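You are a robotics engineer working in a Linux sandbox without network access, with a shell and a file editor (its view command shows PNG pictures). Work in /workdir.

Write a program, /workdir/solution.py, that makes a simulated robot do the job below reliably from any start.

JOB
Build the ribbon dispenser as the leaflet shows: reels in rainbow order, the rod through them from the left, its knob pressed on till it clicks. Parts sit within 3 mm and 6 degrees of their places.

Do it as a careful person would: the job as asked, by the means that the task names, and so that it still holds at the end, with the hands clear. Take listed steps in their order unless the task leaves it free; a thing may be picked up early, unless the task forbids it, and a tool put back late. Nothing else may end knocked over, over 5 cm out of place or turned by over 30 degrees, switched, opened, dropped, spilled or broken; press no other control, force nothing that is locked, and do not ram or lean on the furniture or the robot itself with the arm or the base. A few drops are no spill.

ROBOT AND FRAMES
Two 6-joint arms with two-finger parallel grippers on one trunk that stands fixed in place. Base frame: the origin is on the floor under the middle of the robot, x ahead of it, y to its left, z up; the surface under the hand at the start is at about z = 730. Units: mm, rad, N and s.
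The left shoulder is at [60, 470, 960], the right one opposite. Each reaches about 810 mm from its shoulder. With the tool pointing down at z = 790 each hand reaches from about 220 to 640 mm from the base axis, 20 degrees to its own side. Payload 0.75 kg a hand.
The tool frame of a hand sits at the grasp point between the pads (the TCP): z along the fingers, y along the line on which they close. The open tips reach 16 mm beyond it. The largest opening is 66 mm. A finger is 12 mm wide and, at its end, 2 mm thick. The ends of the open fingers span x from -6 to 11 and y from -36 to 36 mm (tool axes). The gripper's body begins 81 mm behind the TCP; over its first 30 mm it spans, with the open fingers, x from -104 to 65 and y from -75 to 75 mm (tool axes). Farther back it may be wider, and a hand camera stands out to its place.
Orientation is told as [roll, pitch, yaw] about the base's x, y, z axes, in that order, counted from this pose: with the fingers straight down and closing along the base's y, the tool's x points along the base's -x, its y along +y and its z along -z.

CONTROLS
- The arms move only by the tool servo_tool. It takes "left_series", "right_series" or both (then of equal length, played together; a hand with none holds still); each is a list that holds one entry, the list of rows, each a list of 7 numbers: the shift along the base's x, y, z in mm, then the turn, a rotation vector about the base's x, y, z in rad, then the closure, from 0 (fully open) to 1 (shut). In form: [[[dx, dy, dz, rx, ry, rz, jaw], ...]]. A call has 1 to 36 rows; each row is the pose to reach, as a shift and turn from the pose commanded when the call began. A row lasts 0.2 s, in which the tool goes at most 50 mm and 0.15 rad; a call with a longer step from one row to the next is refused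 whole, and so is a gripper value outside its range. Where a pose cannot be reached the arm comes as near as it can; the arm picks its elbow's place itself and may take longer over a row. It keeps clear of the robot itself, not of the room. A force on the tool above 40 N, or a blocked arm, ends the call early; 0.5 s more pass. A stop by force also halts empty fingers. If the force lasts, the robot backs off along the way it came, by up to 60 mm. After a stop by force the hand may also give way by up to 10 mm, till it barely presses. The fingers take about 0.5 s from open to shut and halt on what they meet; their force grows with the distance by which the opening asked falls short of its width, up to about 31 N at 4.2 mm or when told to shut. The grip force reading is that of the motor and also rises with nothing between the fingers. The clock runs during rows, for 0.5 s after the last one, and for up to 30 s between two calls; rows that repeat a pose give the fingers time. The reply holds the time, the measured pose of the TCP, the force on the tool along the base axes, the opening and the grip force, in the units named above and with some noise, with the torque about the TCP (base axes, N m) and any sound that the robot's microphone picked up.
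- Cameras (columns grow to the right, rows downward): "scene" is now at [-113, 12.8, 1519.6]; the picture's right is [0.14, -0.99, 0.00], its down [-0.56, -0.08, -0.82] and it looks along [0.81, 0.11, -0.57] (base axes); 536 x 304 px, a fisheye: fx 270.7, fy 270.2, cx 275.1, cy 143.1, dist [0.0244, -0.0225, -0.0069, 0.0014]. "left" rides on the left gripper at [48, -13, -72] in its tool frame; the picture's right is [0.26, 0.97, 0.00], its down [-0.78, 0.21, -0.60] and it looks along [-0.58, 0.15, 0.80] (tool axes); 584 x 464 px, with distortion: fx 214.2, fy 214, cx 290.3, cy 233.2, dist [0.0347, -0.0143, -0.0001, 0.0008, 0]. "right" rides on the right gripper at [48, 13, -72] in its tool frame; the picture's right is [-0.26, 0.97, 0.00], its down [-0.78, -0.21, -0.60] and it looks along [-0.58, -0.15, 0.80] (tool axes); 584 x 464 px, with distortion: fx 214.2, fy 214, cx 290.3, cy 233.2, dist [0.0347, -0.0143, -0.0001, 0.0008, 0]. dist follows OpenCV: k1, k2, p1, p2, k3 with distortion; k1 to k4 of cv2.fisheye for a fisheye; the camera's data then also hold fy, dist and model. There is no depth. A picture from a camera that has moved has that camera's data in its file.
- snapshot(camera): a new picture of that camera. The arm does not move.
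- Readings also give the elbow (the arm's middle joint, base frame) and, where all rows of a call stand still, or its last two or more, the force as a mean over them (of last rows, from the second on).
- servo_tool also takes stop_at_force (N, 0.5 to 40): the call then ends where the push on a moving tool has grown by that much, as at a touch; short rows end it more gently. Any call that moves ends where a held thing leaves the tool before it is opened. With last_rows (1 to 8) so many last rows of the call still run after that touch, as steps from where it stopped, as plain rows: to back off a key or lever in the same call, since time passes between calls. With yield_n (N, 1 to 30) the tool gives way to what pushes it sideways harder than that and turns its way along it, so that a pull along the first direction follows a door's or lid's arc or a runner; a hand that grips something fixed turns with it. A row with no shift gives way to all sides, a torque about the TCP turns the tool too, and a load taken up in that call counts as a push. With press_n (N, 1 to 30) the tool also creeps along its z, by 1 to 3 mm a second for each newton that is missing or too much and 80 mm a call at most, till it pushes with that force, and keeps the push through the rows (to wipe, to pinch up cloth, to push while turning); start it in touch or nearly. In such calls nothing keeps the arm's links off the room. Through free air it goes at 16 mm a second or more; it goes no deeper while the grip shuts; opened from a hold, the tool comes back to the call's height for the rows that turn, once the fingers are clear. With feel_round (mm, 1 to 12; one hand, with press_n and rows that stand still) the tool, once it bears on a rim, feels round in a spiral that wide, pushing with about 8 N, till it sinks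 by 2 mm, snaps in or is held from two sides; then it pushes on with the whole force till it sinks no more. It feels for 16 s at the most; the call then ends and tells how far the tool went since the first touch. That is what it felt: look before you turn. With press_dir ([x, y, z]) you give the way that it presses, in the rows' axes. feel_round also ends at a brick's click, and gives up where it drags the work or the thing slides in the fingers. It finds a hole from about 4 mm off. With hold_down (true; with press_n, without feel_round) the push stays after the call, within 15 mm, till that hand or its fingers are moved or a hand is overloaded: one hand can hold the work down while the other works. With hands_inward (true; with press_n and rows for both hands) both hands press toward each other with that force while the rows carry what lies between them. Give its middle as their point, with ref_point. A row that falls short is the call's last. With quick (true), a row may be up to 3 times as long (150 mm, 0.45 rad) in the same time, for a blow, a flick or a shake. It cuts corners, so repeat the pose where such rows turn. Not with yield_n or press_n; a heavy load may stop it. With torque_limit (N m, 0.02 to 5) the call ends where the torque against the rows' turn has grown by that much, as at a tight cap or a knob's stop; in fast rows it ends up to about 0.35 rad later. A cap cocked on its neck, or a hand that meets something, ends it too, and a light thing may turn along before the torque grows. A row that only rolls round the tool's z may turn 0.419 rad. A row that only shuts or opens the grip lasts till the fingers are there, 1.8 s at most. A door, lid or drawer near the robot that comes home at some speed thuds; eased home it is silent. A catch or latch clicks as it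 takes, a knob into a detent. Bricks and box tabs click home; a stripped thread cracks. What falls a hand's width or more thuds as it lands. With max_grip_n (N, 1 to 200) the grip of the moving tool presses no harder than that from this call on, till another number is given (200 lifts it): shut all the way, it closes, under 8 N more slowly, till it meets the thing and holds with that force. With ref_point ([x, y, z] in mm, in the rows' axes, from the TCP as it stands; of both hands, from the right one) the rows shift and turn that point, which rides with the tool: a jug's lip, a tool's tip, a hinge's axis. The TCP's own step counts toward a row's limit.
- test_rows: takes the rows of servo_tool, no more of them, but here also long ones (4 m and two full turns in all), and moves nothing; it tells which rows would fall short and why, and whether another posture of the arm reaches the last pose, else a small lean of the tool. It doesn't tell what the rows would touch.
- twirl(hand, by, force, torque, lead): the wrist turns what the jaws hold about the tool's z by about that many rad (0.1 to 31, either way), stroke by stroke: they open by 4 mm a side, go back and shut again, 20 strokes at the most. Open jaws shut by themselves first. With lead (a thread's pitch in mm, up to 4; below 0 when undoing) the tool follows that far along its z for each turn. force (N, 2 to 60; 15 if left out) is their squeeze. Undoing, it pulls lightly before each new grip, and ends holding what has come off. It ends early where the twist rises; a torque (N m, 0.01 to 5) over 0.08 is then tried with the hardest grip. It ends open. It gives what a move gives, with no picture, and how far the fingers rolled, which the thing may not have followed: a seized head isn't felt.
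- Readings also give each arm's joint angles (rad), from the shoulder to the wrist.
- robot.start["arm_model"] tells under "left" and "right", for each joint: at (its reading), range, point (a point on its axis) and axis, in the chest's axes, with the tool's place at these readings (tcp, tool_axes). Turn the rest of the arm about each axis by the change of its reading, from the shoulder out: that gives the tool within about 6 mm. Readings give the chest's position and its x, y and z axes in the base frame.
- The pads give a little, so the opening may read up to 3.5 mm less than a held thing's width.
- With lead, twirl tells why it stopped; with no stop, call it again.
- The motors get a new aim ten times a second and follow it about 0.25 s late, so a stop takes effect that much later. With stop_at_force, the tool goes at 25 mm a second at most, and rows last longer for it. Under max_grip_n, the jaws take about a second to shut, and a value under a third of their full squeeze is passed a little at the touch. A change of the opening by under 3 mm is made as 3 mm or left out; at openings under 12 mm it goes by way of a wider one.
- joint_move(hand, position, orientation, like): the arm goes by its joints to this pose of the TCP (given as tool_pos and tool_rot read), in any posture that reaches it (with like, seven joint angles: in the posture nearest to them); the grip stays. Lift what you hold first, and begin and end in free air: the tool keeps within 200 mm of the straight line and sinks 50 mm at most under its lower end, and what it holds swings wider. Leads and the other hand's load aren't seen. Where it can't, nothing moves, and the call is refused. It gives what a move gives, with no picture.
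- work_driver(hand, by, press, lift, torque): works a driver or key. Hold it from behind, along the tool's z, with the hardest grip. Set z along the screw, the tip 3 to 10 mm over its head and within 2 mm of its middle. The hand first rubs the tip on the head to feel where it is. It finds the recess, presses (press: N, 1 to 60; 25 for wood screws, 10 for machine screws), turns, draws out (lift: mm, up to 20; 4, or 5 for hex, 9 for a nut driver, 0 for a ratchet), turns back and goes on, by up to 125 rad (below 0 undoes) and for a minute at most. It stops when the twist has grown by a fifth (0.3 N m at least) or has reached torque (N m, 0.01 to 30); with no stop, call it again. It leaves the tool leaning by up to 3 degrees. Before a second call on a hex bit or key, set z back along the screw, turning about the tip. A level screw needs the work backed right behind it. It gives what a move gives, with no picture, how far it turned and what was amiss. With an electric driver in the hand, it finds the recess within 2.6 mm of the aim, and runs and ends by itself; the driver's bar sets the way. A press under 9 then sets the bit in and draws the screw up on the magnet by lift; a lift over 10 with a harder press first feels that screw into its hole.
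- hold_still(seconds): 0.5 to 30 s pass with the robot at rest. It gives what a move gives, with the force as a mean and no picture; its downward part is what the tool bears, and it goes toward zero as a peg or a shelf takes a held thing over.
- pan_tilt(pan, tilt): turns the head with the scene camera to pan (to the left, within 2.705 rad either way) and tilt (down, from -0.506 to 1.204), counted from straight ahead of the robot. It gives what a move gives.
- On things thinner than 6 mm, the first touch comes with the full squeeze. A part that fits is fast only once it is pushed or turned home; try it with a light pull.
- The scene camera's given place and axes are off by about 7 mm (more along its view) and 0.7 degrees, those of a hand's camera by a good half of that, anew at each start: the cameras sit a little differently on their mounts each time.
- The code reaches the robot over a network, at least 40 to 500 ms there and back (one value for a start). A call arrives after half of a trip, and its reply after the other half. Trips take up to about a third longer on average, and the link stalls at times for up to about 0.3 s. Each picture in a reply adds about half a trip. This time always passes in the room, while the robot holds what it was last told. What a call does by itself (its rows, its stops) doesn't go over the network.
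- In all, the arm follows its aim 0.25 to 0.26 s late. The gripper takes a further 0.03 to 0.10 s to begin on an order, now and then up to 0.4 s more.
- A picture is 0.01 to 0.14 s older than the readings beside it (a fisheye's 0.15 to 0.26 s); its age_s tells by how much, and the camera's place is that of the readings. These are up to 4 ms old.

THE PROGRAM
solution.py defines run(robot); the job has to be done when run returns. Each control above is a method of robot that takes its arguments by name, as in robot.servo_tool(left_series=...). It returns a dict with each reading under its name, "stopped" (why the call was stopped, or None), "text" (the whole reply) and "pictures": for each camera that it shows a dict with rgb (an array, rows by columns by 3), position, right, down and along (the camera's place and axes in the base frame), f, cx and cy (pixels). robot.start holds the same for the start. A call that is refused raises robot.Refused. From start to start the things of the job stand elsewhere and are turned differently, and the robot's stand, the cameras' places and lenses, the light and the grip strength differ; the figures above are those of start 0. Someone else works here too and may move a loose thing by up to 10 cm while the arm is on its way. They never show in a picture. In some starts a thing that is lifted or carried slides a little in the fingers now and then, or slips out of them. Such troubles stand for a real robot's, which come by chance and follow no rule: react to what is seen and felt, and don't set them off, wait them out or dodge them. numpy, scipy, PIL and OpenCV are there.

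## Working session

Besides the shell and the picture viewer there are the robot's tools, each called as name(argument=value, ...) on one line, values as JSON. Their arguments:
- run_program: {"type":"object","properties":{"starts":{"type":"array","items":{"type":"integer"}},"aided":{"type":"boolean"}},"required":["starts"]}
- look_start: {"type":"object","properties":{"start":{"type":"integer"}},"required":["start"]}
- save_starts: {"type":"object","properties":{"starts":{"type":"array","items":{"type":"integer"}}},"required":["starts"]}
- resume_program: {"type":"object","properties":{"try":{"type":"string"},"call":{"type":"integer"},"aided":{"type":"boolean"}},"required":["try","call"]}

Start 0 reads:
t: 0.0
left_tool_pos: [347.0, 56.4, 1016.6]
left_tool_rot: [0.016, 0.012, -0.004]
left_force: [-0.4, -0.1, -0.1]
left_ft_torque: [-0.03, 0.0, -0.04]
left_gripper_width: 66.0
left_finger_force: 0.1
left_joint angles: [0.963, 0.557, 0.0, 0.902, 0.002, 1.702, 0.958]
left_elbow: [179.0, 298.0, 1183.0]
right_tool_pos: [369.0, -288.1, 1010.0]
right_tool_rot: [-0.005, 0.012, -0.002]
right_force: [-0.5, -0.1, 0.3]
right_ft_torque: [-0.04, 0.03, -0.01]
right_gripper_width: 66.0
right_finger_force: 0.0
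right_joint angles: [0.531, 0.019, 0.0, 1.717, 0.002, 1.419, 0.532]
right_elbow: [115.9, -437.0, 1259.0]
chest position: [0.1, -0.0, 960.1]
chest axes: [[1.0, 0.0004, 0.0], [-0.0004, 1.0, 0.0], [0.0, 0.0, 1.0]]
head pan, tilt: [0.134, 0.606]
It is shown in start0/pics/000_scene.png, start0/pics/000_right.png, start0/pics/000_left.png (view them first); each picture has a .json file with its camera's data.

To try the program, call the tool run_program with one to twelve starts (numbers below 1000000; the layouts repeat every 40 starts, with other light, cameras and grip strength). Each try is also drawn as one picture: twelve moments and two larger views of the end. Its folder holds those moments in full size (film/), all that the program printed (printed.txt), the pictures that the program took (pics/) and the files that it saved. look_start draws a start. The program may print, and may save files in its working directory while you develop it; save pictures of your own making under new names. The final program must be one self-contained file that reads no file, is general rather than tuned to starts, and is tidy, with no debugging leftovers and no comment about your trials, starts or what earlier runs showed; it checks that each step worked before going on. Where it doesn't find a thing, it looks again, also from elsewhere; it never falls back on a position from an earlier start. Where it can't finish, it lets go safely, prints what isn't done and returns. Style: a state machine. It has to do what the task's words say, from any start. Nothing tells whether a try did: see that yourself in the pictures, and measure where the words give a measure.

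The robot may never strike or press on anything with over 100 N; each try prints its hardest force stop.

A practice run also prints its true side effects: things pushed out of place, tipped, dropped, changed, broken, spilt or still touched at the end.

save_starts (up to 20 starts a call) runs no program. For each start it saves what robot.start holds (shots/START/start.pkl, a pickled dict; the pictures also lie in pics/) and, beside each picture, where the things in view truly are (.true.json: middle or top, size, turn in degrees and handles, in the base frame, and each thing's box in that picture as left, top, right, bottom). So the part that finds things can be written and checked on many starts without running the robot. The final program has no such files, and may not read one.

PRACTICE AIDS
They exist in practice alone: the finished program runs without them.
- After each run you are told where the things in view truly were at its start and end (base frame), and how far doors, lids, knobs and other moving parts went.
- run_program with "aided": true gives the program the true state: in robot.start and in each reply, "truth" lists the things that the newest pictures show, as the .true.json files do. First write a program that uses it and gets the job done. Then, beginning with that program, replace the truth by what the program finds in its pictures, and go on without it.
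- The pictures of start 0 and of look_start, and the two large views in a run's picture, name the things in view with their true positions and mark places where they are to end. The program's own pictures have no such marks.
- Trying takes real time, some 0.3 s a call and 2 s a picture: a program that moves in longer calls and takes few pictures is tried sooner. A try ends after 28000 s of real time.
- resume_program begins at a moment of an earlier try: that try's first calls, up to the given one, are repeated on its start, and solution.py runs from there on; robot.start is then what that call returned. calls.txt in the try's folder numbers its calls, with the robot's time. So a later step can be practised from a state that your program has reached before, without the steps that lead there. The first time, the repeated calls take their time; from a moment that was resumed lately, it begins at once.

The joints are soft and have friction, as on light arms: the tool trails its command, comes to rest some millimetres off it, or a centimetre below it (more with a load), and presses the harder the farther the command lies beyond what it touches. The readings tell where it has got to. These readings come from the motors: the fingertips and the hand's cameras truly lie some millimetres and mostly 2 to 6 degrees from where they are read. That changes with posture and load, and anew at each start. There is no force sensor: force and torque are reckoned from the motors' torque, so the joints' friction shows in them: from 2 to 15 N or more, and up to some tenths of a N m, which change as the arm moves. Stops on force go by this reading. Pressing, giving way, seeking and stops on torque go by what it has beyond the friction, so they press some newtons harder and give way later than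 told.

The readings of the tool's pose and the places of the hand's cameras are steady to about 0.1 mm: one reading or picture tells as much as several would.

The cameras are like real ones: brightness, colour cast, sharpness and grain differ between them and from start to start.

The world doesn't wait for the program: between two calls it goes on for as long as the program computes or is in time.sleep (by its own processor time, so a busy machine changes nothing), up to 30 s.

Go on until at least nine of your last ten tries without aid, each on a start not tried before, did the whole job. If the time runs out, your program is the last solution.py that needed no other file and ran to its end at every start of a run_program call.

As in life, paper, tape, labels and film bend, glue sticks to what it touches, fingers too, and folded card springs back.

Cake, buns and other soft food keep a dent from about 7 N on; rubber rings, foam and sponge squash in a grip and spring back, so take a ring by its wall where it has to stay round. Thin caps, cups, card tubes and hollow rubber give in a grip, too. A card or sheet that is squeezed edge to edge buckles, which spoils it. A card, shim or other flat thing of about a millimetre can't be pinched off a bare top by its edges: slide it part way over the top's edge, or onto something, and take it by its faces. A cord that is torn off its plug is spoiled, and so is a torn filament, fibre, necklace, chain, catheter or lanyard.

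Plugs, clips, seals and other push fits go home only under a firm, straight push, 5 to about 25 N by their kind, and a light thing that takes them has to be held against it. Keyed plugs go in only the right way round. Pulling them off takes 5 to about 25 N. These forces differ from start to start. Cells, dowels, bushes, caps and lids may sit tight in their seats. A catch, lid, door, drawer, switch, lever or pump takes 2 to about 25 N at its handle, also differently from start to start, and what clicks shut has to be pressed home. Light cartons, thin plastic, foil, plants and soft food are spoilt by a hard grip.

```bash
cd /workdir; ls -laR . | head -50; cat start0/pics/*.json; nproc; free -g; python3 -c "import cv2, scipy, numpy; print(cv2.__version__, scipy.__version__, numpy.__version__)"
```

```text
.:
total 16
drwxr-xr-x  4 agent agent 4096 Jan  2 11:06 .
drwxr-xr-x 22 root  root  4096 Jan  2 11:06 ..
drwxr-xr-x  2 agent agent 4096 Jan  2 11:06 pics
drwxr-xr-x  3 agent agent 4096 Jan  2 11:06 start0

./pics:
total 8
drwxr-xr-x 2 agent agent 4096 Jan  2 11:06 .
drwxr-xr-x 4 agent agent 4096 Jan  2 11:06 ..

./start0:
total 12
drwxr-xr-x 3 agent agent 4096 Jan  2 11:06 .
drwxr-xr-x 4 agent agent 4096 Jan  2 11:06 ..
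drwxr-xr-x 2 agent agent 4096 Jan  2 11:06 pics

./start0/pics:
total 1048
drwxr-xr-x 2 agent agent   4096 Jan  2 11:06 .
drwxr-xr-x 3 agent agent   4096 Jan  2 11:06 ..
-rw-r--r-- 1 agent agent    272 Jan  1  1970 000_left.json
-rw-r--r-- 1 agent agent 355768 Jan  1  1970 000_left.png
-rw-r--r-- 1 agent agent    274 Jan  1  1970 000_right.json
-rw-r--r-- 1 agent agent 420874 Jan  1  1970 000_right.png
-rw-r--r-- 1 agent agent    270 Jan  1  1970 000_scene.json
-rw-r--r-- 1 agent agent 273923 Jan  1  1970 000_scene.png
{"position": [299.9, 42.6, 1089.0], "right": [-0.2512, 0.9678, 0.018], "down": [0.7839, 0.1925, 0.5903], "along": [0.5677, 0.1625, -0.807], "f": 214.2, "cx": 290.3, "cy": 233.2, "fy": 214.0, "dist": [0.0347, -0.0143, -0.0001, 0.0008, 0], "model": "radial", "age_s": 0.092}{"position": [321.3, -275.3, 1082.7], "right": [0.2579, 0.9662, -0.007], "down": [0.782, -0.2045, 0.5888], "along": [0.5674, -0.1574, -0.8083], "f": 214.2, "cx": 290.3, "cy": 233.2, "fy": 214.0, "dist": [0.0347, -0.0143, -0.0001, 0.0008, 0], "model": "radial", "age_s": 0.1}{"position": [-113.0, 12.8, 1519.6], "right": [0.135, -0.9908, 0.0], "down": [-0.5643, -0.0769, -0.822], "along": [0.8144, 0.111, -0.5695], "f": 270.7, "cx": 275.1, "cy": 143.1, "fy": 270.2, "dist": [0.0244, -0.0225, -0.0069, 0.0014], "model": "fisheye", "age_s": 0.161}2
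               total        used        free      shared  buff/cache   available
Mem:               3           0           3           0           0           3
Swap:              0           0           0
4.12.0 1.16.1 2.3.5
```

View /workdir/start0/pics/000_scene.png

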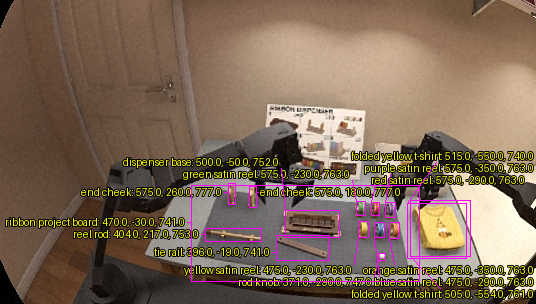

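View /workdir/start0/pics/000_right.png

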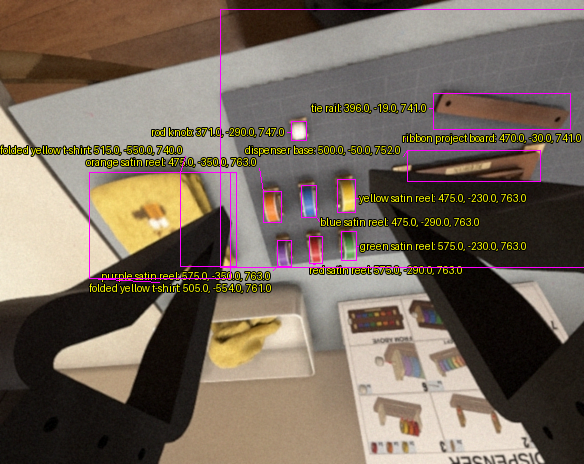

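View /workdir/start0/pics/000_left.png

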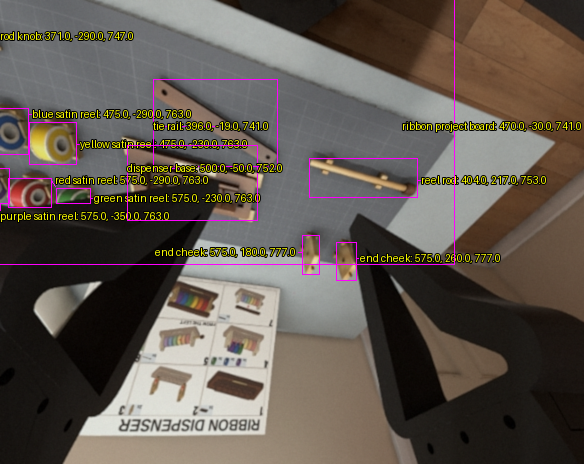

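save_starts(starts=[0,1,2,3,4,5,6,7,8,9,10,11,12,13,14,15,16,17,18,19])

```text
shots/0: start.pkl, pics/000_scene.true.json, pics/000_right.true.json, pics/000_left.true.json
shots/1: start.pkl, pics/000_scene.true.json, pics/000_right.true.json, pics/000_left.true.json
shots/2: start.pkl, pics/000_scene.true.json, pics/000_right.true.json, pics/000_left.true.json
shots/3: start.pkl, pics/000_scene.true.json, pics/000_right.true.json, pics/000_left.true.json
shots/4: start.pkl, pics/000_scene.true.json, pics/000_right.true.json, pics/000_left.true.json
shots/5: start.pkl, pics/000_scene.true.json, pics/000_right.true.json, pics/000_left.true.json
shots/6: start.pkl, pics/000_scene.true.json, pics/000_right.true.json, pics/000_left.true.json
shots/7: start.pkl, pics/000_scene.true.json, pics/000_right.true.json, pics/000_left.true.json
shots/8: start.pkl, pics/000_scene.true.json, pics/000_right.true.json, pics/000_left.true.json
shots/9: start.pkl, pics/000_scene.true.json, pics/000_right.true.json, pics/000_left.true.json
shots/10: start.pkl, pics/000_scene.true.json, pics/000_right.true.json, pics/000_left.true.json
shots/11: start.pkl, pics/000_scene.true.json, pics/000_right.true.json, pics/000_left.true.json
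shots/12: start.pkl, pics/000_scene.true.json, pics/000_right.true.json, pics/000_left.true.json
shots/13: start.pkl, pics/000_scene.true.json, pics/000_right.true.json, pics/000_left.true.json
shots/14: start.pkl, pics/000_scene.true.json, pics/000_right.true.json, pics/000_left.true.json
shots/15: start.pkl, pics/000_scene.true.json, pics/000_right.true.json, pics/000_left.true.json
shots/16: start.pkl, pics/000_scene.true.json, pics/000_right.true.json, pics/000_left.true.json
shots/17: start.pkl, pics/000_scene.true.json, pics/000_right.true.json, pics/000_left.true.json
shots/18: start.pkl, pics/000_scene.true.json, pics/000_right.true.json, pics/000_left.true.json
shots/19: start.pkl, pics/000_scene.true.json, pics/000_right.true.json, pics/000_left.true.json
```

look_start(start=1)

```text
t: 0.0
left_tool_pos: [286.0, 35.4, 1066.9]
left_tool_rot: [0.016, 0.009, -0.005]
left_force: [0.3, 0.0, 0.5]
left_ft_torque: [0.0, 0.04, -0.02]
left_gripper_width: 66.0
left_finger_force: 0.1
left_joint angles: [1.091, 0.534, 0.0, 0.771, 0.0, 1.854, 1.086]
left_elbow: [154.2, 289.0, 1187.9]
right_tool_pos: [353.1, -223.4, 1063.2]
right_tool_rot: [-0.012, 0.012, 0.004]
right_force: [0.6, 0.2, -0.2]
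right_ft_torque: [-0.01, 0.04, -0.03]
right_gripper_width: 66.0
right_finger_force: 0.0
right_joint angles: [0.7, 0.091, 0.0, 1.449, 0.0, 1.62, 0.696]
right_elbow: [126.1, -414.0, 1253.1]
chest position: [0.1, 0.0, 959.9]
chest axes: [[1.0, 0.0, 0.0], [0.0, 1.0, 0.0], [0.0, 0.0, 1.0]]
head pan, tilt: [0.428, 1.037]
pictures: runs/002_start1/pics/000_scene.png, runs/002_start1/pics/000_right.png, runs/002_start1/pics/000_left.png
```

```bash
cd /workdir; ls shots/0 shots/0/pics; python3 -c "
import json
for c in ['scene','left','right']:
    d=json.load(open(f'shots/0/pics/000_{c}.true.json'))
    print(c, type(d))
    if isinstance(d,list):
        for e in d: print(e)
    else: print(d)
"; python3 -c "
import pickle
d=pickle.load(open('shots/0/start.pkl','rb'))
for k,v in d.items():
    if k=='pictures':
        for c,p in v.items(): print(c,{a:(b if a!='rgb' else b.shape) for a,b in p.items()})
    else: print(k,repr(v))
"
```

```text
shots/0:
pics
start.pkl

shots/0/pics:
000_left.json
000_left.png
000_left.true.json
000_right.json
000_right.png
000_right.true.json
000_scene.json
000_scene.png
000_scene.true.json
scene <class 'dict'>
{'time_s': 0.0, 'things': [{'name': 'end cheek', 'centre': [575.0, 260.0, 777.0], 'size': [10.0, 54.0, 83.0], 'yaw': -90.0, 'tilt': 0, 'foot_top_z': [736.0, 819.0], 'box': [228, 183, 235, 204]}, {'name': 'end cheek', 'centre': [575.0, 180.0, 777.0], 'size': [10.0, 54.0, 83.0], 'yaw': -90.0, 'tilt': 0, 'foot_top_z': [736.0, 819.0], 'box': [249, 186, 256, 207]}, {'name': 'red satin reel', 'centre': [575.0, -290.0, 763.0], 'size': [50.0, 50.0, 18.0], 'yaw': 9.0, 'tilt': 90, 'foot_top_z': [738.0, 788.0], 'box': [371, 202, 379, 215]}, {'name': 'orange satin reel', 'centre': [475.0, -350.0, 763.0], 'size': [50.0, 50.0, 18.0], 'yaw': 10.0, 'tilt':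 90, 'foot_top_z': [738.0, 788.0], 'box': [389, 222, 399, 238]}, {'name': 'yellow satin reel', 'centre': [475.0, -230.0, 763.0], 'size': [50.0, 50.0, 18.0], 'yaw': 15.0, 'tilt': 90, 'foot_top_z': [738.0, 788.0], 'box': [358, 221, 368, 237]}, {'name': 'green satin reel', 'centre': [575.0, -230.0, 763.0], 'size': [50.0, 50.0, 18.0], 'yaw': 11.0, 'tilt': 90, 'foot_top_z': [738.0, 788.0], 'box': [356, 201, 365, 215]}, {'name': 'blue satin reel', 'centre': [475.0, -290.0, 763.0], 'size': [50.0, 50.0, 18.0], 'yaw': 12.0, 'tilt': 90, 'foot_top_z': [738.0, 788.0], 'box': [374, 222, 384, 237]}, {'name': 'purple satin reel', 'centre': [575.0, -350.0, 763.0], 'size': [50.0, 50.0, 18.0], 'yaw': 7.0, 'tilt': 90, 'foot_top_z': [738.0, 788.0], 'box': [385, 202, 395, 217]}, {'name': 'reel rod', 'centre': [404.0, 217.0, 753.0], 'size': [22.0, 22.0, 194.0], 'yaw': 0.0, 'tilt': 90, 'foot_top_z': [739.0, 766.0], 'box': [205, 228, 261, 241]}, {'name': 'tie rail', 'centre': [396.0, -19.0, 741.0], 'size': [176.0, 22.0, 10.0], 'yaw': 73.0, 'tilt': 0, 'foot_top_z': [736.0, 746.0], 'box': [276, 235, 329, 260]}, {'name': 'rod knob', 'centre': [371.0, -290.0, 747.0], 'size': [22.0, 22.0, 19.0], 'yaw': 180.0, 'tilt': 90, 'foot_top_z': [735.0, 759.0], 'box': [378, 253, 385, 260]}, {'name': 'ribbon project board', 'centre': [470.0, -30.0, 741.0], 'size': [720.0, 320.0, 23.0], 'yaw': -90.0, 'tilt': 0, 'foot_top_z': [730.0, 753.0], 'box': [191, 185, 419, 281]}, {'name': 'dispenser base', 'centre': [500.0, -50.0, 752.0], 'size': [190.0, 84.0, 32.0], 'yaw': -90.0, 'tilt': 0, 'foot_top_z': [736.0, 768.0], 'box': [285, 210, 339, 237]}, {'name': 'folded yellow t-shirt', 'centre': [505.0, -554.0, 761.0], 'size': [189.0, 229.0, 21.0], 'yaw': -89.0, 'tilt': 0, 'foot_top_z': [751.0, 772.0], 'box': [410, 200, 470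, 256]}, {'name': 'folded yellow t-shirt', 'centre': [515.0, -550.0, 740.0], 'size': [189.0, 229.0, 21.0], 'yaw': -91.0, 'tilt': 0, 'foot_top_z': [728.0, 752.0], 'box': [407, 203, 466, 258]}]}
left <class 'dict'>
{'time_s': 0.0, 'things': [{'name': 'end cheek', 'centre': [575.0, 260.0, 777.0], 'size': [10.0, 54.0, 83.0], 'yaw': -90.0, 'tilt': 0, 'foot_top_z': [736.0, 819.0], 'box': [336, 242, 356, 280]}, {'name': 'end cheek', 'centre': [575.0, 180.0, 777.0], 'size': [10.0, 54.0, 83.0], 'yaw': -90.0, 'tilt': 0, 'foot_top_z': [736.0, 819.0], 'box': [302, 235, 319, 274]}, {'name': 'red satin reel', 'centre': [575.0, -290.0, 763.0], 'size': [50.0, 50.0, 18.0], 'yaw': 9.0, 'tilt': 90, 'foot_top_z': [738.0, 788.0], 'box': [8, 178, 51, 207]}, {'name': 'orange satin reel', 'centre': [475.0, -350.0, 763.0], 'size': [50.0, 50.0, 18.0], 'yaw': 10.0, 'tilt': 90, 'foot_top_z': [738.0, 788.0]}, {'name': 'yellow satin reel', 'centre': [475.0, -230.0, 763.0], 'size': [50.0, 50.0, 18.0], 'yaw': 15.0, 'tilt': 90, 'foot_top_z': [738.0, 788.0], 'box': [29, 122, 76, 164]}, {'name': 'green satin reel', 'centre': [575.0, -230.0, 763.0], 'size': [50.0, 50.0, 18.0], 'yaw': 11.0, 'tilt': 90, 'foot_top_z': [738.0, 788.0], 'box': [56, 188, 90, 203]}, {'name': 'blue satin reel', 'centre': [475.0, -290.0, 763.0], 'size': [50.0, 50.0, 18.0], 'yaw': 12.0, 'tilt': 90, 'foot_top_z': [738.0, 788.0], 'box': [-21, 108, 28, 154]}, {'name': 'purple satin reel', 'centre': [575.0, -350.0, 763.0], 'size': [50.0, 50.0, 18.0], 'yaw': 7.0, 'tilt': 90, 'foot_top_z': [738.0, 788.0], 'box': [-22, 168, 9, 203]}, {'name': 'reel rod', 'centre': [404.0, 217.0, 753.0], 'size': [22.0, 22.0, 194.0], 'yaw': 0.0, 'tilt': 90, 'foot_top_z': [739.0, 766.0], 'box': [309, 158, 417, 197]}, {'name': 'tie rail', 'centre': [396.0, -19.0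, 741.0], 'size': [176.0, 22.0, 10.0], 'yaw': 73.0, 'tilt': 0, 'foot_top_z': [736.0, 746.0], 'box': [153, 79, 277, 166]}, {'name': 'rod knob', 'centre': [371.0, -290.0, 747.0], 'size': [22.0, 22.0, 19.0], 'yaw': 180.0, 'tilt': 90, 'foot_top_z': [735.0, 759.0], 'box': [-13, 28, -2, 50]}, {'name': 'ribbon project board', 'centre': [470.0, -30.0, 741.0], 'size': [720.0, 320.0, 23.0], 'yaw': -90.0, 'tilt': 0, 'foot_top_z': [730.0, 753.0], 'box': [-22, -16, 454, 264]}, {'name': 'dispenser base', 'centre': [500.0, -50.0, 752.0], 'size': [190.0, 84.0, 32.0], 'yaw': -90.0, 'tilt': 0, 'foot_top_z': [736.0, 768.0], 'box': [127, 145, 257, 220]}, {'name': 'folded yellow t-shirt', 'centre': [505.0, -554.0, 761.0], 'size': [189.0, 229.0, 21.0], 'yaw': -89.0, 'tilt': 0, 'foot_top_z': [751.0, 772.0]}, {'name': 'folded yellow t-shirt', 'centre': [515.0, -550.0, 740.0], 'size': [189.0, 229.0, 21.0], 'yaw': -91.0, 'tilt': 0, 'foot_top_z': [728.0, 752.0]}]}
right <class 'dict'>
{'time_s': 0.0, 'things': [{'name': 'end cheek', 'centre': [575.0, 260.0, 777.0], 'size': [10.0, 54.0, 83.0], 'yaw': -90.0, 'tilt': 0, 'foot_top_z': [736.0, 819.0]}, {'name': 'end cheek', 'centre': [575.0, 180.0, 777.0], 'size': [10.0, 54.0, 83.0], 'yaw': -90.0, 'tilt': 0, 'foot_top_z': [736.0, 819.0]}, {'name': 'red satin reel', 'centre': [575.0, -290.0, 763.0], 'size': [50.0, 50.0, 18.0], 'yaw': 9.0, 'tilt': 90, 'foot_top_z': [738.0, 788.0], 'box': [309, 236, 322, 263]}, {'name': 'orange satin reel', 'centre': [475.0, -350.0, 763.0], 'size': [50.0, 50.0, 18.0], 'yaw': 10.0, 'tilt': 90, 'foot_top_z': [738.0, 788.0], 'box': [263, 191, 281, 222]}, {'name': 'yellow satin reel', 'centre': [475.0, -230.0, 763.0], 'size': [50.0, 50.0, 18.0], 'yaw': 15.0, 'tilt': 90, 'foot_top_z': [738.0, 788.0], 'box': [337, 179, 355, 212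]}, {'name': 'green satin reel', 'centre': [575.0, -230.0, 763.0], 'size': [50.0, 50.0, 18.0], 'yaw': 11.0, 'tilt': 90, 'foot_top_z': [738.0, 788.0], 'box': [341, 231, 356, 260]}, {'name': 'blue satin reel', 'centre': [475.0, -290.0, 763.0], 'size': [50.0, 50.0, 18.0], 'yaw': 12.0, 'tilt': 90, 'foot_top_z': [738.0, 788.0], 'box': [301, 185, 316, 217]}, {'name': 'purple satin reel', 'centre': [575.0, -350.0, 763.0], 'size': [50.0, 50.0, 18.0], 'yaw': 7.0, 'tilt': 90, 'foot_top_z': [738.0, 788.0], 'box': [277, 240, 291, 266]}, {'name': 'reel rod', 'centre': [404.0, 217.0, 753.0], 'size': [22.0, 22.0, 194.0], 'yaw': 0.0, 'tilt': 90, 'foot_top_z': [739.0, 766.0]}, {'name': 'tie rail', 'centre': [396.0, -19.0, 741.0], 'size': [176.0, 22.0, 10.0], 'yaw': 73.0, 'tilt': 0, 'foot_top_z': [736.0, 746.0], 'box': [433, 93, 570, 129]}, {'name': 'rod knob', 'centre': [371.0, -290.0, 747.0], 'size': [22.0, 22.0, 19.0], 'yaw': 180.0, 'tilt': 90, 'foot_top_z': [735.0, 759.0], 'box': [291, 121, 306, 140]}, {'name': 'ribbon project board', 'centre': [470.0, -30.0, 741.0], 'size': [720.0, 320.0, 23.0], 'yaw': -90.0, 'tilt': 0, 'foot_top_z': [730.0, 753.0], 'box': [220, 9, 605, 267]}, {'name': 'dispenser base', 'centre': [500.0, -50.0, 752.0], 'size': [190.0, 84.0, 32.0], 'yaw': -90.0, 'tilt': 0, 'foot_top_z': [736.0, 768.0], 'box': [407, 150, 540, 181]}, {'name': 'folded yellow t-shirt', 'centre': [505.0, -554.0, 761.0], 'size': [189.0, 229.0, 21.0], 'yaw': -89.0, 'tilt': 0, 'foot_top_z': [751.0, 772.0], 'box': [89, 172, 230, 278]}, {'name': 'folded yellow t-shirt', 'centre': [515.0, -550.0, 740.0], 'size': [189.0, 229.0, 21.0], 'yaw': -91.0, 'tilt': 0, 'foot_top_z': [728.0, 752.0], 'box': [180, 172, 236, 266]}]}
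stopped None
text 't: 0.0\nleft_tool_pos: [347.0, 56.4, 1016.6]\nleft_tool_rot: [0.016, 0.012, -0.004]\nleft_force: [-0.4, -0.1, -0.1]\nleft_ft_torque: [-0.03, 0.0, -0.04]\nleft_gripper_width: 66.0\nleft_finger_force: 0.1\nleft_joint angles: [0.963, 0.557, 0.0, 0.902, 0.002, 1.702, 0.958]\nleft_elbow: [179.0, 298.0, 1183.0]\nright_tool_pos: [369.0, -288.1, 1010.0]\nright_tool_rot: [-0.005, 0.012, -0.002]\nright_force: [-0.5, -0.1, 0.3]\nright_ft_torque: [-0.04, 0.03, -0.01]\nright_gripper_width: 66.0\nright_finger_force: 0.0\nright_joint angles: [0.531, 0.019, 0.0, 1.717, 0.002, 1.419, 0.532]\nright_elbow: [115.9, -437.0, 1259.0]\nchest position: [0.1, -0.0, 960.1]\nchest axes: [[1.0, 0.0004, 0.0], [-0.0004, 1.0, 0.0], [0.0, 0.0, 1.0]]\nhead pan, tilt: [0.134, 0.606]'
t 0.0
left_tool_pos [347.0, 56.4, 1016.6]
left_tool_rot [0.016, 0.012, -0.004]
left_force [-0.4, -0.1, -0.1]
left_ft_torque [-0.03, 0.0, -0.04]
left_gripper_width 66.0
left_finger_force 0.1
left_joint angles [0.963, 0.557, 0.0, 0.902, 0.002, 1.702, 0.958]
left_elbow [179.0, 298.0, 1183.0]
right_tool_pos [369.0, -288.1, 1010.0]
right_tool_rot [-0.005, 0.012, -0.002]
right_force [-0.5, -0.1, 0.3]
right_ft_torque [-0.04, 0.03, -0.01]
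right_gripper_width 66.0
right_finger_force 0.0
right_joint angles [0.531, 0.019, 0.0, 1.717, 0.002, 1.419, 0.532]
right_elbow [115.9, -437.0, 1259.0]
chest position [0.1, -0.0, 960.1]
chest axes [[1.0, 0.0004, 0.0], [-0.0004, 1.0, 0.0], [0.0, 0.0, 1.0]]
head pan, tilt [0.134, 0.606]
scene {'position': array([-113. ,   12.8, 1519.6]), 'right': array([ 0.135 , -0.9908,  0.    ]), 'down': array([-0.5643, -0.0769, -0.822 ]), 'along': array([ 0.8144,  0.111 , -0.5695]), 'f': 270.7, 'cx': 275.1, 'cy': 143.1, 'fy': 270.2, 'dist': array([ 0.0244, -0.0225, -0.0069,  0.0014]), 'model': 'fisheye', 'age_s': 0.161, 'rgb': (304, 536, 3)}
right {'position': array([ 321.3, -275.3, 1082.7]), 'right': array([ 0.2579,  0.9662, -0.007 ]), 'down': array([ 0.782 , -0.2045,  0.5888]), 'along': array([ 0.5674, -0.1574, -0.8083]), 'f': 214.2, 'cx': 290.3, 'cy': 233.2, 'fy': 214.0, 'dist': array([ 0.0347, -0.0143, -0.0001,  0.0008,  0.    ]), 'model': 'radial', 'age_s': 0.1, 'rgb': (464, 584, 3)}
left {'position': array([ 299.9,   42.6, 1089. ]), 'right': array([-0.2512,  0.9678,  0.018 ]), 'down': array([0.7839, 0.1925, 0.5903]), 'along': array([ 0.5677,  0.1625, -0.807 ]), 'f': 214.2, 'cx': 290.3, 'cy': 233.2, 'fy': 214.0, 'dist': array([ 0.0347, -0.0143, -0.0001,  0.0008,  0.    ]), 'model': 'radial', 'age_s': 0.092, 'rgb': (464, 584, 3)}
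arm_model {'left': {'at': [0.96342, 0.55763, 0.00017, 0.90216, 0.00209, 1.70152, 0.95819], 'range': [[-3.05433, 3.05433], [-1.81514, 1.22173], [0.0, 0.0], [0.03491, 3.10669], [-3.05433, 3.05433], [-1.8326, 2.19911], [-3.05433, 3.05433]], 'point': [[60.0, 470.0, -48.0], [60.0, 470.0, 0.0], [60.0, 470.0, 0.0], [179.4, 298.2, 223.1], [292.9, 135.0, 245.2], [349.6, 53.3, 256.3], [348.3, 54.9, 151.6]], 'axis': [[0.0, 0.0, -1.0], [0.8211, 0.5708, 0.0], [0.0, 0.0, 0.0], [0.8211, 0.5708, 0.0], [-0.5672, 0.8161, -0.1108], [0.8213, 0.5706, -0.0022], [0.013, -0.0149, 0.9998]], 'slides': [False, False, False, False, False, False, False], 'tcp': [347.1, 56.3, 56.6], 'tool_axes': [[-0.9999, 0.0046, 0.0123], [0.0048, 0.9999, 0.0149], [-0.0122, 0.0149, -0.9998]]}, 'right': {'at': [0.53058, 0.0185, 0.0, 1.71671, 0.00209, 1.41948, 0.53163], 'range': [[-3.05433, 3.05433], [-1.81514, 1.22173], [0.0, 0.0], [0.03491, 3.10669], [-3.05433, 3.05433], [-1.8326, 2.19911], [-3.05433, 3.05433]], 'point': [[60.0, -470.0, -48.1], [60.0, -470.0, 0.0], [60.0, -470.0, 0.0], [116.1, -437.1, 298.8], [286.3, -337.2, 266.1], [371.4, -287.3, 249.8], [370.1, -287.8, 145.0]], 'axis': [[0.0, 0.0, 1.0], [-0.506, 0.8625, 0.0], [0.0, 0.0, 0.0], [-0.506, 0.8625, 0.0], [0.8509, 0.4992, -0.1636], [-0.5057, 0.8627, 0.002], [-0.0123, -0.0048, -0.9999]], 'slides': [False, False, False, False, False, False, False], 'tcp': [369.0, -288.3, 50.0], 'tool_axes': [[-0.9999, 0.0023, 0.0115], [0.0023, 1.0, -0.0049], [-0.0115, -0.0048, -0.9999]]}}
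```

View /workdir/runs/002_start1/pics/000_scene.png

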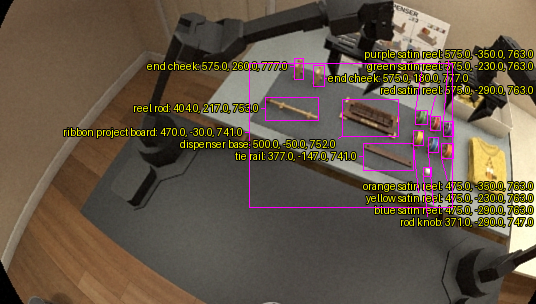

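```bash
cd /workdir; python3 -c "
import json,pickle
for s in range(20):
    d=json.load(open(f'shots/{s}/pics/000_scene.true.json'))
    st=pickle.load(open(f'shots/{s}/start.pkl','rb'))
    print('==',s, st['left_tool_pos'],st['right_tool_pos'],st['head pan, tilt'],st['chest position'],st['chest axes'][0])
    print('   ',' | '.join(f\"{e['name'].replace(' satin reel','')} {[int(x) for x in e['centre']]} {int(e['yaw'])}\" for e in d['things']))
"
```

```text
== 0 [347.0, 56.4, 1016.6] [369.0, -288.1, 1010.0] [0.134, 0.606] [0.1, -0.0, 960.1] [1.0, 0.0004, 0.0]
    end cheek [575, 260, 777] -90 | end cheek [575, 180, 777] -90 | red [575, -290, 763] 9 | orange [475, -350, 763] 10 | yellow [475, -230, 763] 15 | green [575, -230, 763] 11 | blue [475, -290, 763] 12 | purple [575, -350, 763] 7 | reel rod [404, 217, 753] 0 | tie rail [396, -19, 741] 73 | rod knob [371, -290, 747] 180 | ribbon project board [470, -30, 741] -90 | dispenser base [500, -50, 752] -90 | folded yellow t-shirt [505, -554, 761] -89 | folded yellow t-shirt [515, -550, 740] -91
== 1 [286.0, 35.4, 1066.9] [353.1, -223.4, 1063.2] [0.428, 1.037] [0.1, 0.0, 959.9] [1.0, 0.0, 0.0]
    end cheek [575, 260, 777] -90 | end cheek [575, 180, 777] -90 | red [575, -290, 763] 10 | orange [475, -350, 763] 11 | yellow [475, -230, 763] 17 | green [575, -230, 763] 12 | blue [475, -290, 763] 13 | purple [575, -350, 763] 8 | reel rod [404, 217, 753] 0 | tie rail [377, -147, 741] -90 | rod knob [371, -290, 747] 180 | ribbon project board [470, -30, 741] -90 | dispenser base [500, -50, 752] -90
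== 2 [350.6, 32.8, 1023.7] [371.3, -450.3, 1056.9] [0.264, 1.199] [-0.2, 0.2, 960.0] [1.0, 0.0, 0.0]
    end cheek [575, 160, 777] -90 | end cheek [575, 80, 777] -90 | red [575, -390, 763] 8 | orange [475, -450, 763] 10 | yellow [475, -330, 763] 14 | green [575, -330, 763] 10 | blue [475, -390, 763] 11 | purple [575, -450, 763] 7 | reel rod [404, 117, 753] 0 | tie rail [365, -150, 741] -92 | rod knob [371, -390, 747] 180 | ribbon project board [470, -130, 741] -90 | dispenser base [500, -150, 752] -90 | folded yellow t-shirt [505, -655, 761] -89 | folded yellow t-shirt [515, -651, 740] -91
== 3 [350.6, 21.7, 995.6] [422.1, -389.1, 1021.7] [-0.112, 0.677] [0.1, 0.2, 960.0] [1.0, 0.0, 0.0]Traceback (most recent call last):
  File "<string>", line 7, in <module>
    print('   ',' | '.join(f"{e['name'].replace(' satin reel','')} {[int(x) for x in e['centre']]} {int(e['yaw'])}" for e in d['things']))
                ~~~~~~~~~~^^^^^^^^^^^^^^^^^^^^^^^^^^^^^^^^^^^^^^^^^^^^^^^^^^^^^^^^^^^^^^^^^^^^^^^^^^^^^^^^^^^^^^^^^^^^^^^^^^^^^^^^^^^^^^^
  File "<string>", line 7, in <genexpr>
    print('   ',' | '.join(f"{e['name'].replace(' satin reel','')} {[int(x) for x in e['centre']]} {int(e['yaw'])}" for e in d['things']))
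                                                                                                        ~^^^^^^^
KeyError: 'yaw'
```

save_starts(starts=[20,21,22,23,24,25,26,27,28,29,30,31,32,33,34,35,36,37,38,39])

```text
shots/20: start.pkl, pics/000_scene.true.json, pics/000_right.true.json, pics/000_left.true.json
shots/21: start.pkl, pics/000_scene.true.json, pics/000_right.true.json, pics/000_left.true.json
shots/22: start.pkl, pics/000_scene.true.json, pics/000_right.true.json, pics/000_left.true.json
shots/23: start.pkl, pics/000_scene.true.json, pics/000_right.true.json, pics/000_left.true.json
shots/24: start.pkl, pics/000_scene.true.json, pics/000_right.true.json, pics/000_left.true.json
shots/25: start.pkl, pics/000_scene.true.json, pics/000_right.true.json, pics/000_left.true.json
shots/26: start.pkl, pics/000_scene.true.json, pics/000_right.true.json, pics/000_left.true.json
shots/27: start.pkl, pics/000_scene.true.json, pics/000_right.true.json, pics/000_left.true.json
shots/28: start.pkl, pics/000_scene.true.json, pics/000_right.true.json, pics/000_left.true.json
shots/29: start.pkl, pics/000_scene.true.json, pics/000_right.true.json, pics/000_left.true.json
shots/30: start.pkl, pics/000_scene.true.json, pics/000_right.true.json, pics/000_left.true.json
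shots/31: start.pkl, pics/000_scene.true.json, pics/000_right.true.json, pics/000_left.true.json
shots/32: start.pkl, pics/000_scene.true.json, pics/000_right.true.json, pics/000_left.true.json
shots/33: start.pkl, pics/000_scene.true.json, pics/000_right.true.json, pics/000_left.true.json
shots/34: start.pkl, pics/000_scene.true.json, pics/000_right.true.json, pics/000_left.true.json
shots/35: start.pkl, pics/000_scene.true.json, pics/000_right.true.json, pics/000_left.true.json
shots/36: start.pkl, pics/000_scene.true.json, pics/000_right.true.json, pics/000_left.true.json
shots/37: start.pkl, pics/000_scene.true.json, pics/000_right.true.json, pics/000_left.true.json
shots/38: start.pkl, pics/000_scene.true.json, pics/000_right.true.json, pics/000_left.true.json
shots/39: start.pkl, pics/000_scene.true.json, pics/000_right.true.json, pics/000_left.true.json
```

```bash
cd /workdir; python3 -c "
import json,pickle
for s in range(40):
    T={}
    for c in ['scene','left','right']:
        d=json.load(open(f'shots/{s}/pics/000_{c}.true.json'))
        for e in d['things']: T[(e['name'],tuple(e['centre']))]=e
    st=pickle.load(open(f'shots/{s}/start.pkl','rb'))
    b=[e for e in T.values() if e['name']=='ribbon project board'][0]
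    o=b['centre']
    print(s,[int(x) for x in o],b['yaw'],' | '.join(f\"{e['name'].replace(' satin reel','').replace('dispenser ','').replace('end ','')[:8]} {int(e['centre'][0]-o[0])},{int(e['centre'][1]-o[1])}\"+(f\" y{e.get('yaw')}\" if 'satin' not in e['name'] else '') for e in T.values() if 'board' not in e['name'] and 'shirt' not in e['name']))
" | cut -c1-330
```

```text
0 [470, -30, 741] -90.0 cheek 105,290 y-90.0 | cheek 105,210 y-90.0 | red 105,-260 | orange 5,-320 | yellow 5,-200 | green 105,-200 | blue 5,-260 | purple 105,-320 | reel rod -66,247 y0.0 | tie rail -74,11 y73.0 | rod knob -99,-260 y180.0 | base 30,-20 y-90.0
1 [470, -30, 741] -90.0 cheek 105,290 y-90.0 | cheek 105,210 y-90.0 | red 105,-260 | orange 5,-320 | yellow 5,-200 | green 105,-200 | blue 5,-260 | purple 105,-320 | reel rod -66,247 y0.0 | tie rail -93,-117 y-90.0 | rod knob -99,-260 y180.0 | base 30,-20 y-90.0
2 [470, -130, 741] -90.0 cheek 105,290 y-90.0 | cheek 105,210 y-90.0 | red 105,-260 | orange 5,-320 | yellow 5,-200 | green 105,-200 | blue 5,-260 | purple 105,-320 | reel rod -66,247 y0.0 | tie rail -105,-20 y-92.0 | rod knob -99,-260 y180.0 | base 30,-20 y-90.0
3 [370, -80, 741] -90.0 cheek 105,290 y-90.0 | cheek 105,210 y-90.0 | red 105,-260 | orange 5,-320 | yellow 5,-200 | green 105,-200 | blue 5,-260 | purple 105,-320 | reel rod -66,247 y0.0 | tie rail -107,-119 y-33.0 | rod knob -99,-260 y180.0 | base 30,-20 y-90.0
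4 [370, -80, 741] -90.0 cheek 105,290 y-90.0 | cheek 105,210 y-90.0 | red 105,-260 | orange 5,-320 | yellow 5,-200 | green 105,-200 | blue 5,-260 | purple 105,-320 | reel rod -66,247 y0.0 | tie rail -99,-122 y117.0 | rod knob -99,-260 y180.0 | base 30,-20 y-90.0 | leaflet 318,20 y-90.0
5 [470, 70, 741] -90.0 cheek 105,290 y-90.0 | cheek 105,210 y-90.0 | red 105,-260 | orange 5,-320 | yellow 5,-200 | green 105,-200 | blue 5,-260 | purple 105,-320 | reel rod -66,247 y0.0 | tie rail -102,-98 y-56.0 | rod knob -99,-260 y180.0 | base 30,-20 y-90.0
6 [520, -80, 741] -90.0 cheek 105,290 y-90.0 | cheek 105,210 y-90.0 | red 105,-260 | orange 5,-320 | yellow 5,-200 | green 105,-200 | blue 5,-260 | purple 105,-320 | reel rod -66,247 y0.0 | tie rail -107,-40 y29.0 | rod knob -99,-260 y180.0 | base 30,-20 y-90.0
7 [470, -30, 741] -90.0 cheek 105,290 y-90.0 | cheek 105,210 y-90.0 | red 105,-260 | orange 5,-320 | yellow 5,-200 | green 105,-200 | blue 5,-260 | purple 105,-320 | reel rod -66,247 y0.0 | tie rail -54,-87 y-95.0 | rod knob -99,-260 y180.0 | base 30,-20 y-90.0
8 [470, 70, 741] -90.0 cheek 105,290 y-90.0 | cheek 105,210 y-90.0 | red 105,-260 | orange 5,-320 | yellow 5,-200 | green 105,-200 | blue 5,-260 | purple 105,-320 | reel rod -66,247 y0.0 | tie rail -105,-20 y-92.0 | rod knob -99,-260 y180.0 | base 30,-20 y-90.0
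9 [520, 20, 741] -90.0 cheek 105,290 y-90.0 | cheek 105,210 y-90.0 | red 105,-260 | orange 5,-320 | yellow 5,-200 | green 105,-200 | blue 5,-260 | purple 105,-320 | reel rod -66,247 y0.0 | tie rail -84,-93 y-111.0 | rod knob -99,-260 y180.0 | base 30,-20 y-90.0
10 [520, -30, 741] -90.0 cheek 105,290 y-90.0 | cheek 105,210 y-90.0 | red 105,-260 | orange 5,-320 | yellow 5,-200 | green 105,-200 | blue 5,-260 | purple 105,-320 | reel rod -66,247 y0.0 | tie rail -58,-13 y-104.0 | rod knob -99,-260 y180.0 | base 30,-20 y-90.0
11 [420, 20, 741] -90.0 cheek 105,290 y-90.0 | cheek 105,210 y-90.0 | red 105,-260 | orange 5,-320 | yellow 5,-200 | green 105,-200 | blue 5,-260 | purple 105,-320 | reel rod -66,247 y0.0 | tie rail -105,-148 y-48.0 | rod knob -99,-260 y180.0 | base 30,-20 y-90.0
12 [420, 20, 741] -90.0 cheek 105,290 y-90.0 | cheek 105,210 y-90.0 | red 105,-260 | orange 5,-320 | yellow 5,-200 | green 105,-200 | blue 5,-260 | purple 105,-320 | reel rod -66,247 y0.0 | tie rail -90,-108 y-67.0 | rod knob -99,-260 y180.0 | base 30,-20 y-90.0
13 [370, -130, 741] -90.0 cheek 105,290 y-90.0 | cheek 105,210 y-90.0 | red 105,-260 | orange 5,-320 | yellow 5,-200 | green 105,-200 | blue 5,-260 | purple 105,-320 | reel rod -66,247 y0.0 | tie rail -102,-74 y-141.0 | rod knob -99,-260 y180.0 | base 30,-20 y-90.0 | leaflet 345,75 y-86.0
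14 [420, 20, 741] -90.0 cheek 105,290 y-90.0 | cheek 105,210 y-90.0 | red 105,-260 | orange 5,-320 | yellow 5,-200 | green 105,-200 | blue 5,-260 | purple 105,-320 | reel rod -66,247 y0.0 | tie rail -64,-95 y89.0 | rod knob -99,-260 y180.0 | base 30,-20 y-90.0
15 [370, 70, 741] -90.0 cheek 105,290 y-90.0 | cheek 105,210 y-90.0 | red 105,-260 | orange 5,-320 | yellow 5,-200 | green 105,-200 | blue 5,-260 | purple 105,-320 | reel rod -66,247 y0.0 | tie rail -95,-123 y-77.0 | rod knob -99,-260 y180.0 | base 30,-20 y-90.0 | leaflet 362,95 y-85.0
16 [470, -130, 741] -90.0 cheek 105,290 y-90.0 | cheek 105,210 y-90.0 | red 105,-260 | orange 5,-320 | yellow 5,-200 | green 105,-200 | blue 5,-260 | purple 105,-320 | reel rod -66,247 y0.0 | tie rail -105,-20 y-92.0 | rod knob -99,-260 y180.0 | base 30,-20 y-90.0
17 [370, -80, 741] -90.0 cheek 105,290 y-90.0 | cheek 105,210 y-90.0 | red 105,-260 | orange 5,-320 | yellow 5,-200 | green 105,-200 | blue 5,-260 | purple 105,-320 | reel rod -66,247 y0.0 | tie rail -92,13 y124.0 | rod knob -99,-260 y180.0 | base 30,-20 y-90.0
18 [470, 20, 741] -90.0 cheek 105,290 y-90.0 | cheek 105,210 y-90.0 | red 105,-260 | orange 5,-320 | yellow 5,-200 | green 105,-200 | blue 5,-260 | purple 105,-320 | reel rod -66,247 y0.0 | tie rail -80,-105 y100.0 | rod knob -99,-260 y180.0 | base 30,-20 y-90.0
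19 [470, -30, 741] -90.0 cheek 105,290 y-90.0 | cheek 105,210 y-90.0 | red 105,-260 | orange 5,-320 | yellow 5,-200 | green 105,-200 | blue 5,-260 | purple 105,-320 | reel rod -66,247 y0.0 | tie rail -54,-49 y90.0 | rod knob -99,-260 y180.0 | base 30,-20 y-90.0
20 [520, -80, 741] -90.0 cheek 105,290 y-90.0 | cheek 105,210 y-90.0 | red 105,-260 | orange 5,-320 | yellow 5,-200 | green 105,-200 | blue 5,-260 | purple 105,-320 | reel rod -66,247 y0.0 | tie rail -96,-111 y118.0 | rod knob -99,-260 y180.0 | base 30,-20 y-90.0
21 [470, -30, 741] -90.0 cheek 105,290 y-90.0 | cheek 105,210 y-90.0 | red 105,-260 | orange 5,-320 | yellow 5,-200 | green 105,-200 | blue 5,-260 | purple 105,-320 | reel rod -66,247 y0.0 | tie rail -105,-20 y-92.0 | rod knob -99,-260 y180.0 | base 30,-20 y-90.0
22 [420, 20, 741] -90.0 cheek 105,290 y-90.0 | cheek 105,210 y-90.0 | red 105,-260 | orange 5,-320 | yellow 5,-200 | green 105,-200 | blue 5,-260 | purple 105,-320 | reel rod -66,247 y0.0 | tie rail -105,-20 y-92.0 | rod knob -99,-260 y180.0 | base 30,-20 y-90.0
23 [370, 20, 741] -90.0 cheek 105,290 y-90.0 | cheek 105,210 y-90.0 | red 105,-260 | orange 5,-320 | yellow 5,-200 | green 105,-200 | blue 5,-260 | purple 105,-320 | reel rod -66,247 y0.0 | tie rail -52,-12 y-96.0 | rod knob -99,-260 y180.0 | base 30,-20 y-90.0 | leaflet 347,33 y-91.0
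24 [420, -30, 741] -90.0 cheek 105,290 y-90.0 | cheek 105,210 y-90.0 | red 105,-260 | orange 5,-320 | yellow 5,-200 | green 105,-200 | blue 5,-260 | purple 105,-320 | reel rod -66,247 y0.0 | tie rail -72,-15 y-65.0 | rod knob -99,-260 y180.0 | base 30,-20 y-90.0
25 [420, -30, 741] -90.0 cheek 105,290 y-90.0 | cheek 105,210 y-90.0 | red 105,-260 | orange 5,-320 | yellow 5,-200 | green 105,-200 | blue 5,-260 | purple 105,-320 | reel rod -66,247 y0.0 | tie rail -109,18 y83.0 | rod knob -99,-260 y180.0 | base 30,-20 y-90.0
26 [420, -80, 741] -90.0 cheek 105,290 y-90.0 | cheek 105,210 y-90.0 | red 105,-260 | orange 5,-320 | yellow 5,-200 | green 105,-200 | blue 5,-260 | purple 105,-320 | reel rod -66,247 y0.0 | tie rail -47,-18 y-94.0 | rod knob -99,-260 y180.0 | base 30,-20 y-90.0
27 [420, -130, 741] -90.0 cheek 105,290 y-90.0 | cheek 105,210 y-90.0 | red 105,-260 | orange 5,-320 | yellow 5,-200 | green 105,-200 | blue 5,-260 | purple 105,-320 | reel rod -66,247 y0.0 | tie rail -78,-133 y68.0 | rod knob -99,-260 y180.0 | base 30,-20 y-90.0
28 [470, 20, 741] -90.0 cheek 105,290 y-90.0 | cheek 105,210 y-90.0 | red 105,-260 | orange 5,-320 | yellow 5,-200 | green 105,-200 | blue 5,-260 | purple 105,-320 | reel rod -66,247 y0.0 | tie rail -107,-4 y-107.0 | rod knob -99,-260 y180.0 | base 30,-20 y-90.0
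29 [420, 20, 741] -90.0 cheek 105,290 y-90.0 | cheek 105,210 y-90.0 | red 105,-260 | orange 5,-320 | yellow 5,-200 | green 105,-200 | blue 5,-260 | purple 105,-320 | reel rod -66,247 y0.0 | tie rail -85,-54 y-96.0 | rod knob -99,-260 y180.0 | base 30,-20 y-90.0
30 [520, -80, 741] -90.0 cheek 105,290 y-90.0 | cheek 105,210 y-90.0 | red 105,-260 | orange 5,-320 | yellow 5,-200 | green 105,-200 | blue 5,-260 | purple 105,-320 | reel rod -66,247 y0.0 | tie rail -107,-137 y63.0 | rod knob -99,-260 y180.0 | base 30,-20 y-90.0
31 [470, -30, 741] -90.0 cheek 105,290 y-90.0 | cheek 105,210 y-90.0 | red 105,-260 | orange 5,-320 | yellow 5,-200 | green 105,-200 | blue 5,-260 | purple 105,-320 | reel rod -66,247 y0.0 | tie rail -101,-116 y101.0 | rod knob -99,-260 y180.0 | base 30,-20 y-90.0
32 [420, -80, 741] -90.0 cheek 105,290 y-90.0 | cheek 105,210 y-90.0 | red 105,-260 | orange 5,-320 | yellow 5,-200 | green 105,-200 | blue 5,-260 | purple 105,-320 | reel rod -66,247 y0.0 | tie rail -96,-65 y-136.0 | rod knob -99,-260 y180.0 | base 30,-20 y-90.0
33 [520, -80, 741] -90.0 cheek 105,290 y-90.0 | cheek 105,210 y-90.0 | red 105,-260 | orange 5,-320 | yellow 5,-200 | green 105,-200 | blue 5,-260 | purple 105,-320 | reel rod -66,247 y0.0 | tie rail -105,-20 y-92.0 | rod knob -99,-260 y180.0 | base 30,-20 y-90.0
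34 [420, 70, 741] -90.0 cheek 105,290 y-90.0 | cheek 105,210 y-90.0 | red 105,-260 | orange 5,-320 | yellow 5,-200 | green 105,-200 | blue 5,-260 | purple 105,-320 | reel rod -66,247 y0.0 | tie rail -82,9 y-58.0 | rod knob -99,-260 y180.0 | base 30,-20 y-90.0
35 [370, 20, 741] -90.0 cheek 105,290 y-90.0 | cheek 105,210 y-90.0 | red 105,-260 | orange 5,-320 | yellow 5,-200 | green 105,-200 | blue 5,-260 | purple 105,-320 | reel rod -66,247 y0.0 | tie rail -71,-27 y102.0 | rod knob -99,-260 y180.0 | base 30,-20 y-90.0 | leaflet 321,-30 y-86.0
36 [370, -80, 741] -90.0 cheek 105,290 y-90.0 | cheek 105,210 y-90.0 | red 105,-260 | orange 5,-320 | yellow 5,-200 | green 105,-200 | blue 5,-260 | purple 105,-320 | reel rod -66,247 y0.0 | tie rail -108,-66 y95.0 | rod knob -99,-260 y180.0 | base 30,-20 y-90.0
37 [420, -80, 741] -90.0 cheek 105,290 y-90.0 | cheek 105,210 y-90.0 | red 105,-260 | orange 5,-320 | yellow 5,-200 | green 105,-200 | blue 5,-260 | purple 105,-320 | reel rod -66,247 y0.0 | tie rail -85,-44 y125.0 | rod knob -99,-260 y180.0 | base 30,-20 y-90.0 | leaflet 336,-33 y-92.0
38 [520, -80, 741] -90.0 cheek 105,290 y-90.0 | cheek 105,210 y-90.0 | red 105,-260 | orange 5,-320 | yellow 5,-200 | green 105,-200 | blue 5,-260 | purple 105,-320 | reel rod -66,247 y0.0 | tie rail -65,15 y108.0 | rod knob -99,-260 y180.0 | base 30,-20 y-90.0
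39 [520, -130, 741] -90.0 cheek 105,290 y-90.0 | cheek 105,210 y-90.0 | red 105,-260 | orange 5,-320 | yellow 5,-200 | green 105,-200 | blue 5,-260 | purple 105,-320 | reel rod -66,247 y0.0 | tie rail -69,-58 y-74.0 | rod knob -99,-260 y180.0 | base 30,-20 y-90.0
```

```bash
cd /workdir; mkdir -p v; python3 -c "
import cv2,pickle,numpy as np
st=pickle.load(open('shots/0/start.pkl','rb'))
im=st['pictures']['scene']['rgb'][:,:,::-1]
cv2.imwrite('v/a.png',cv2.resize(im[90:300,170:490],None,fx=4,fy=4,interpolation=cv2.INTER_CUBIC))
im=st['pictures']['left']['rgb'][:,:,::-1]
cv2.imwrite('v/b.png',cv2.resize(im[::-1,::-1],None,fx=2.2,fy=2.2,interpolation=cv2.INTER_CUBIC))
"
```

```text
(no output)
```

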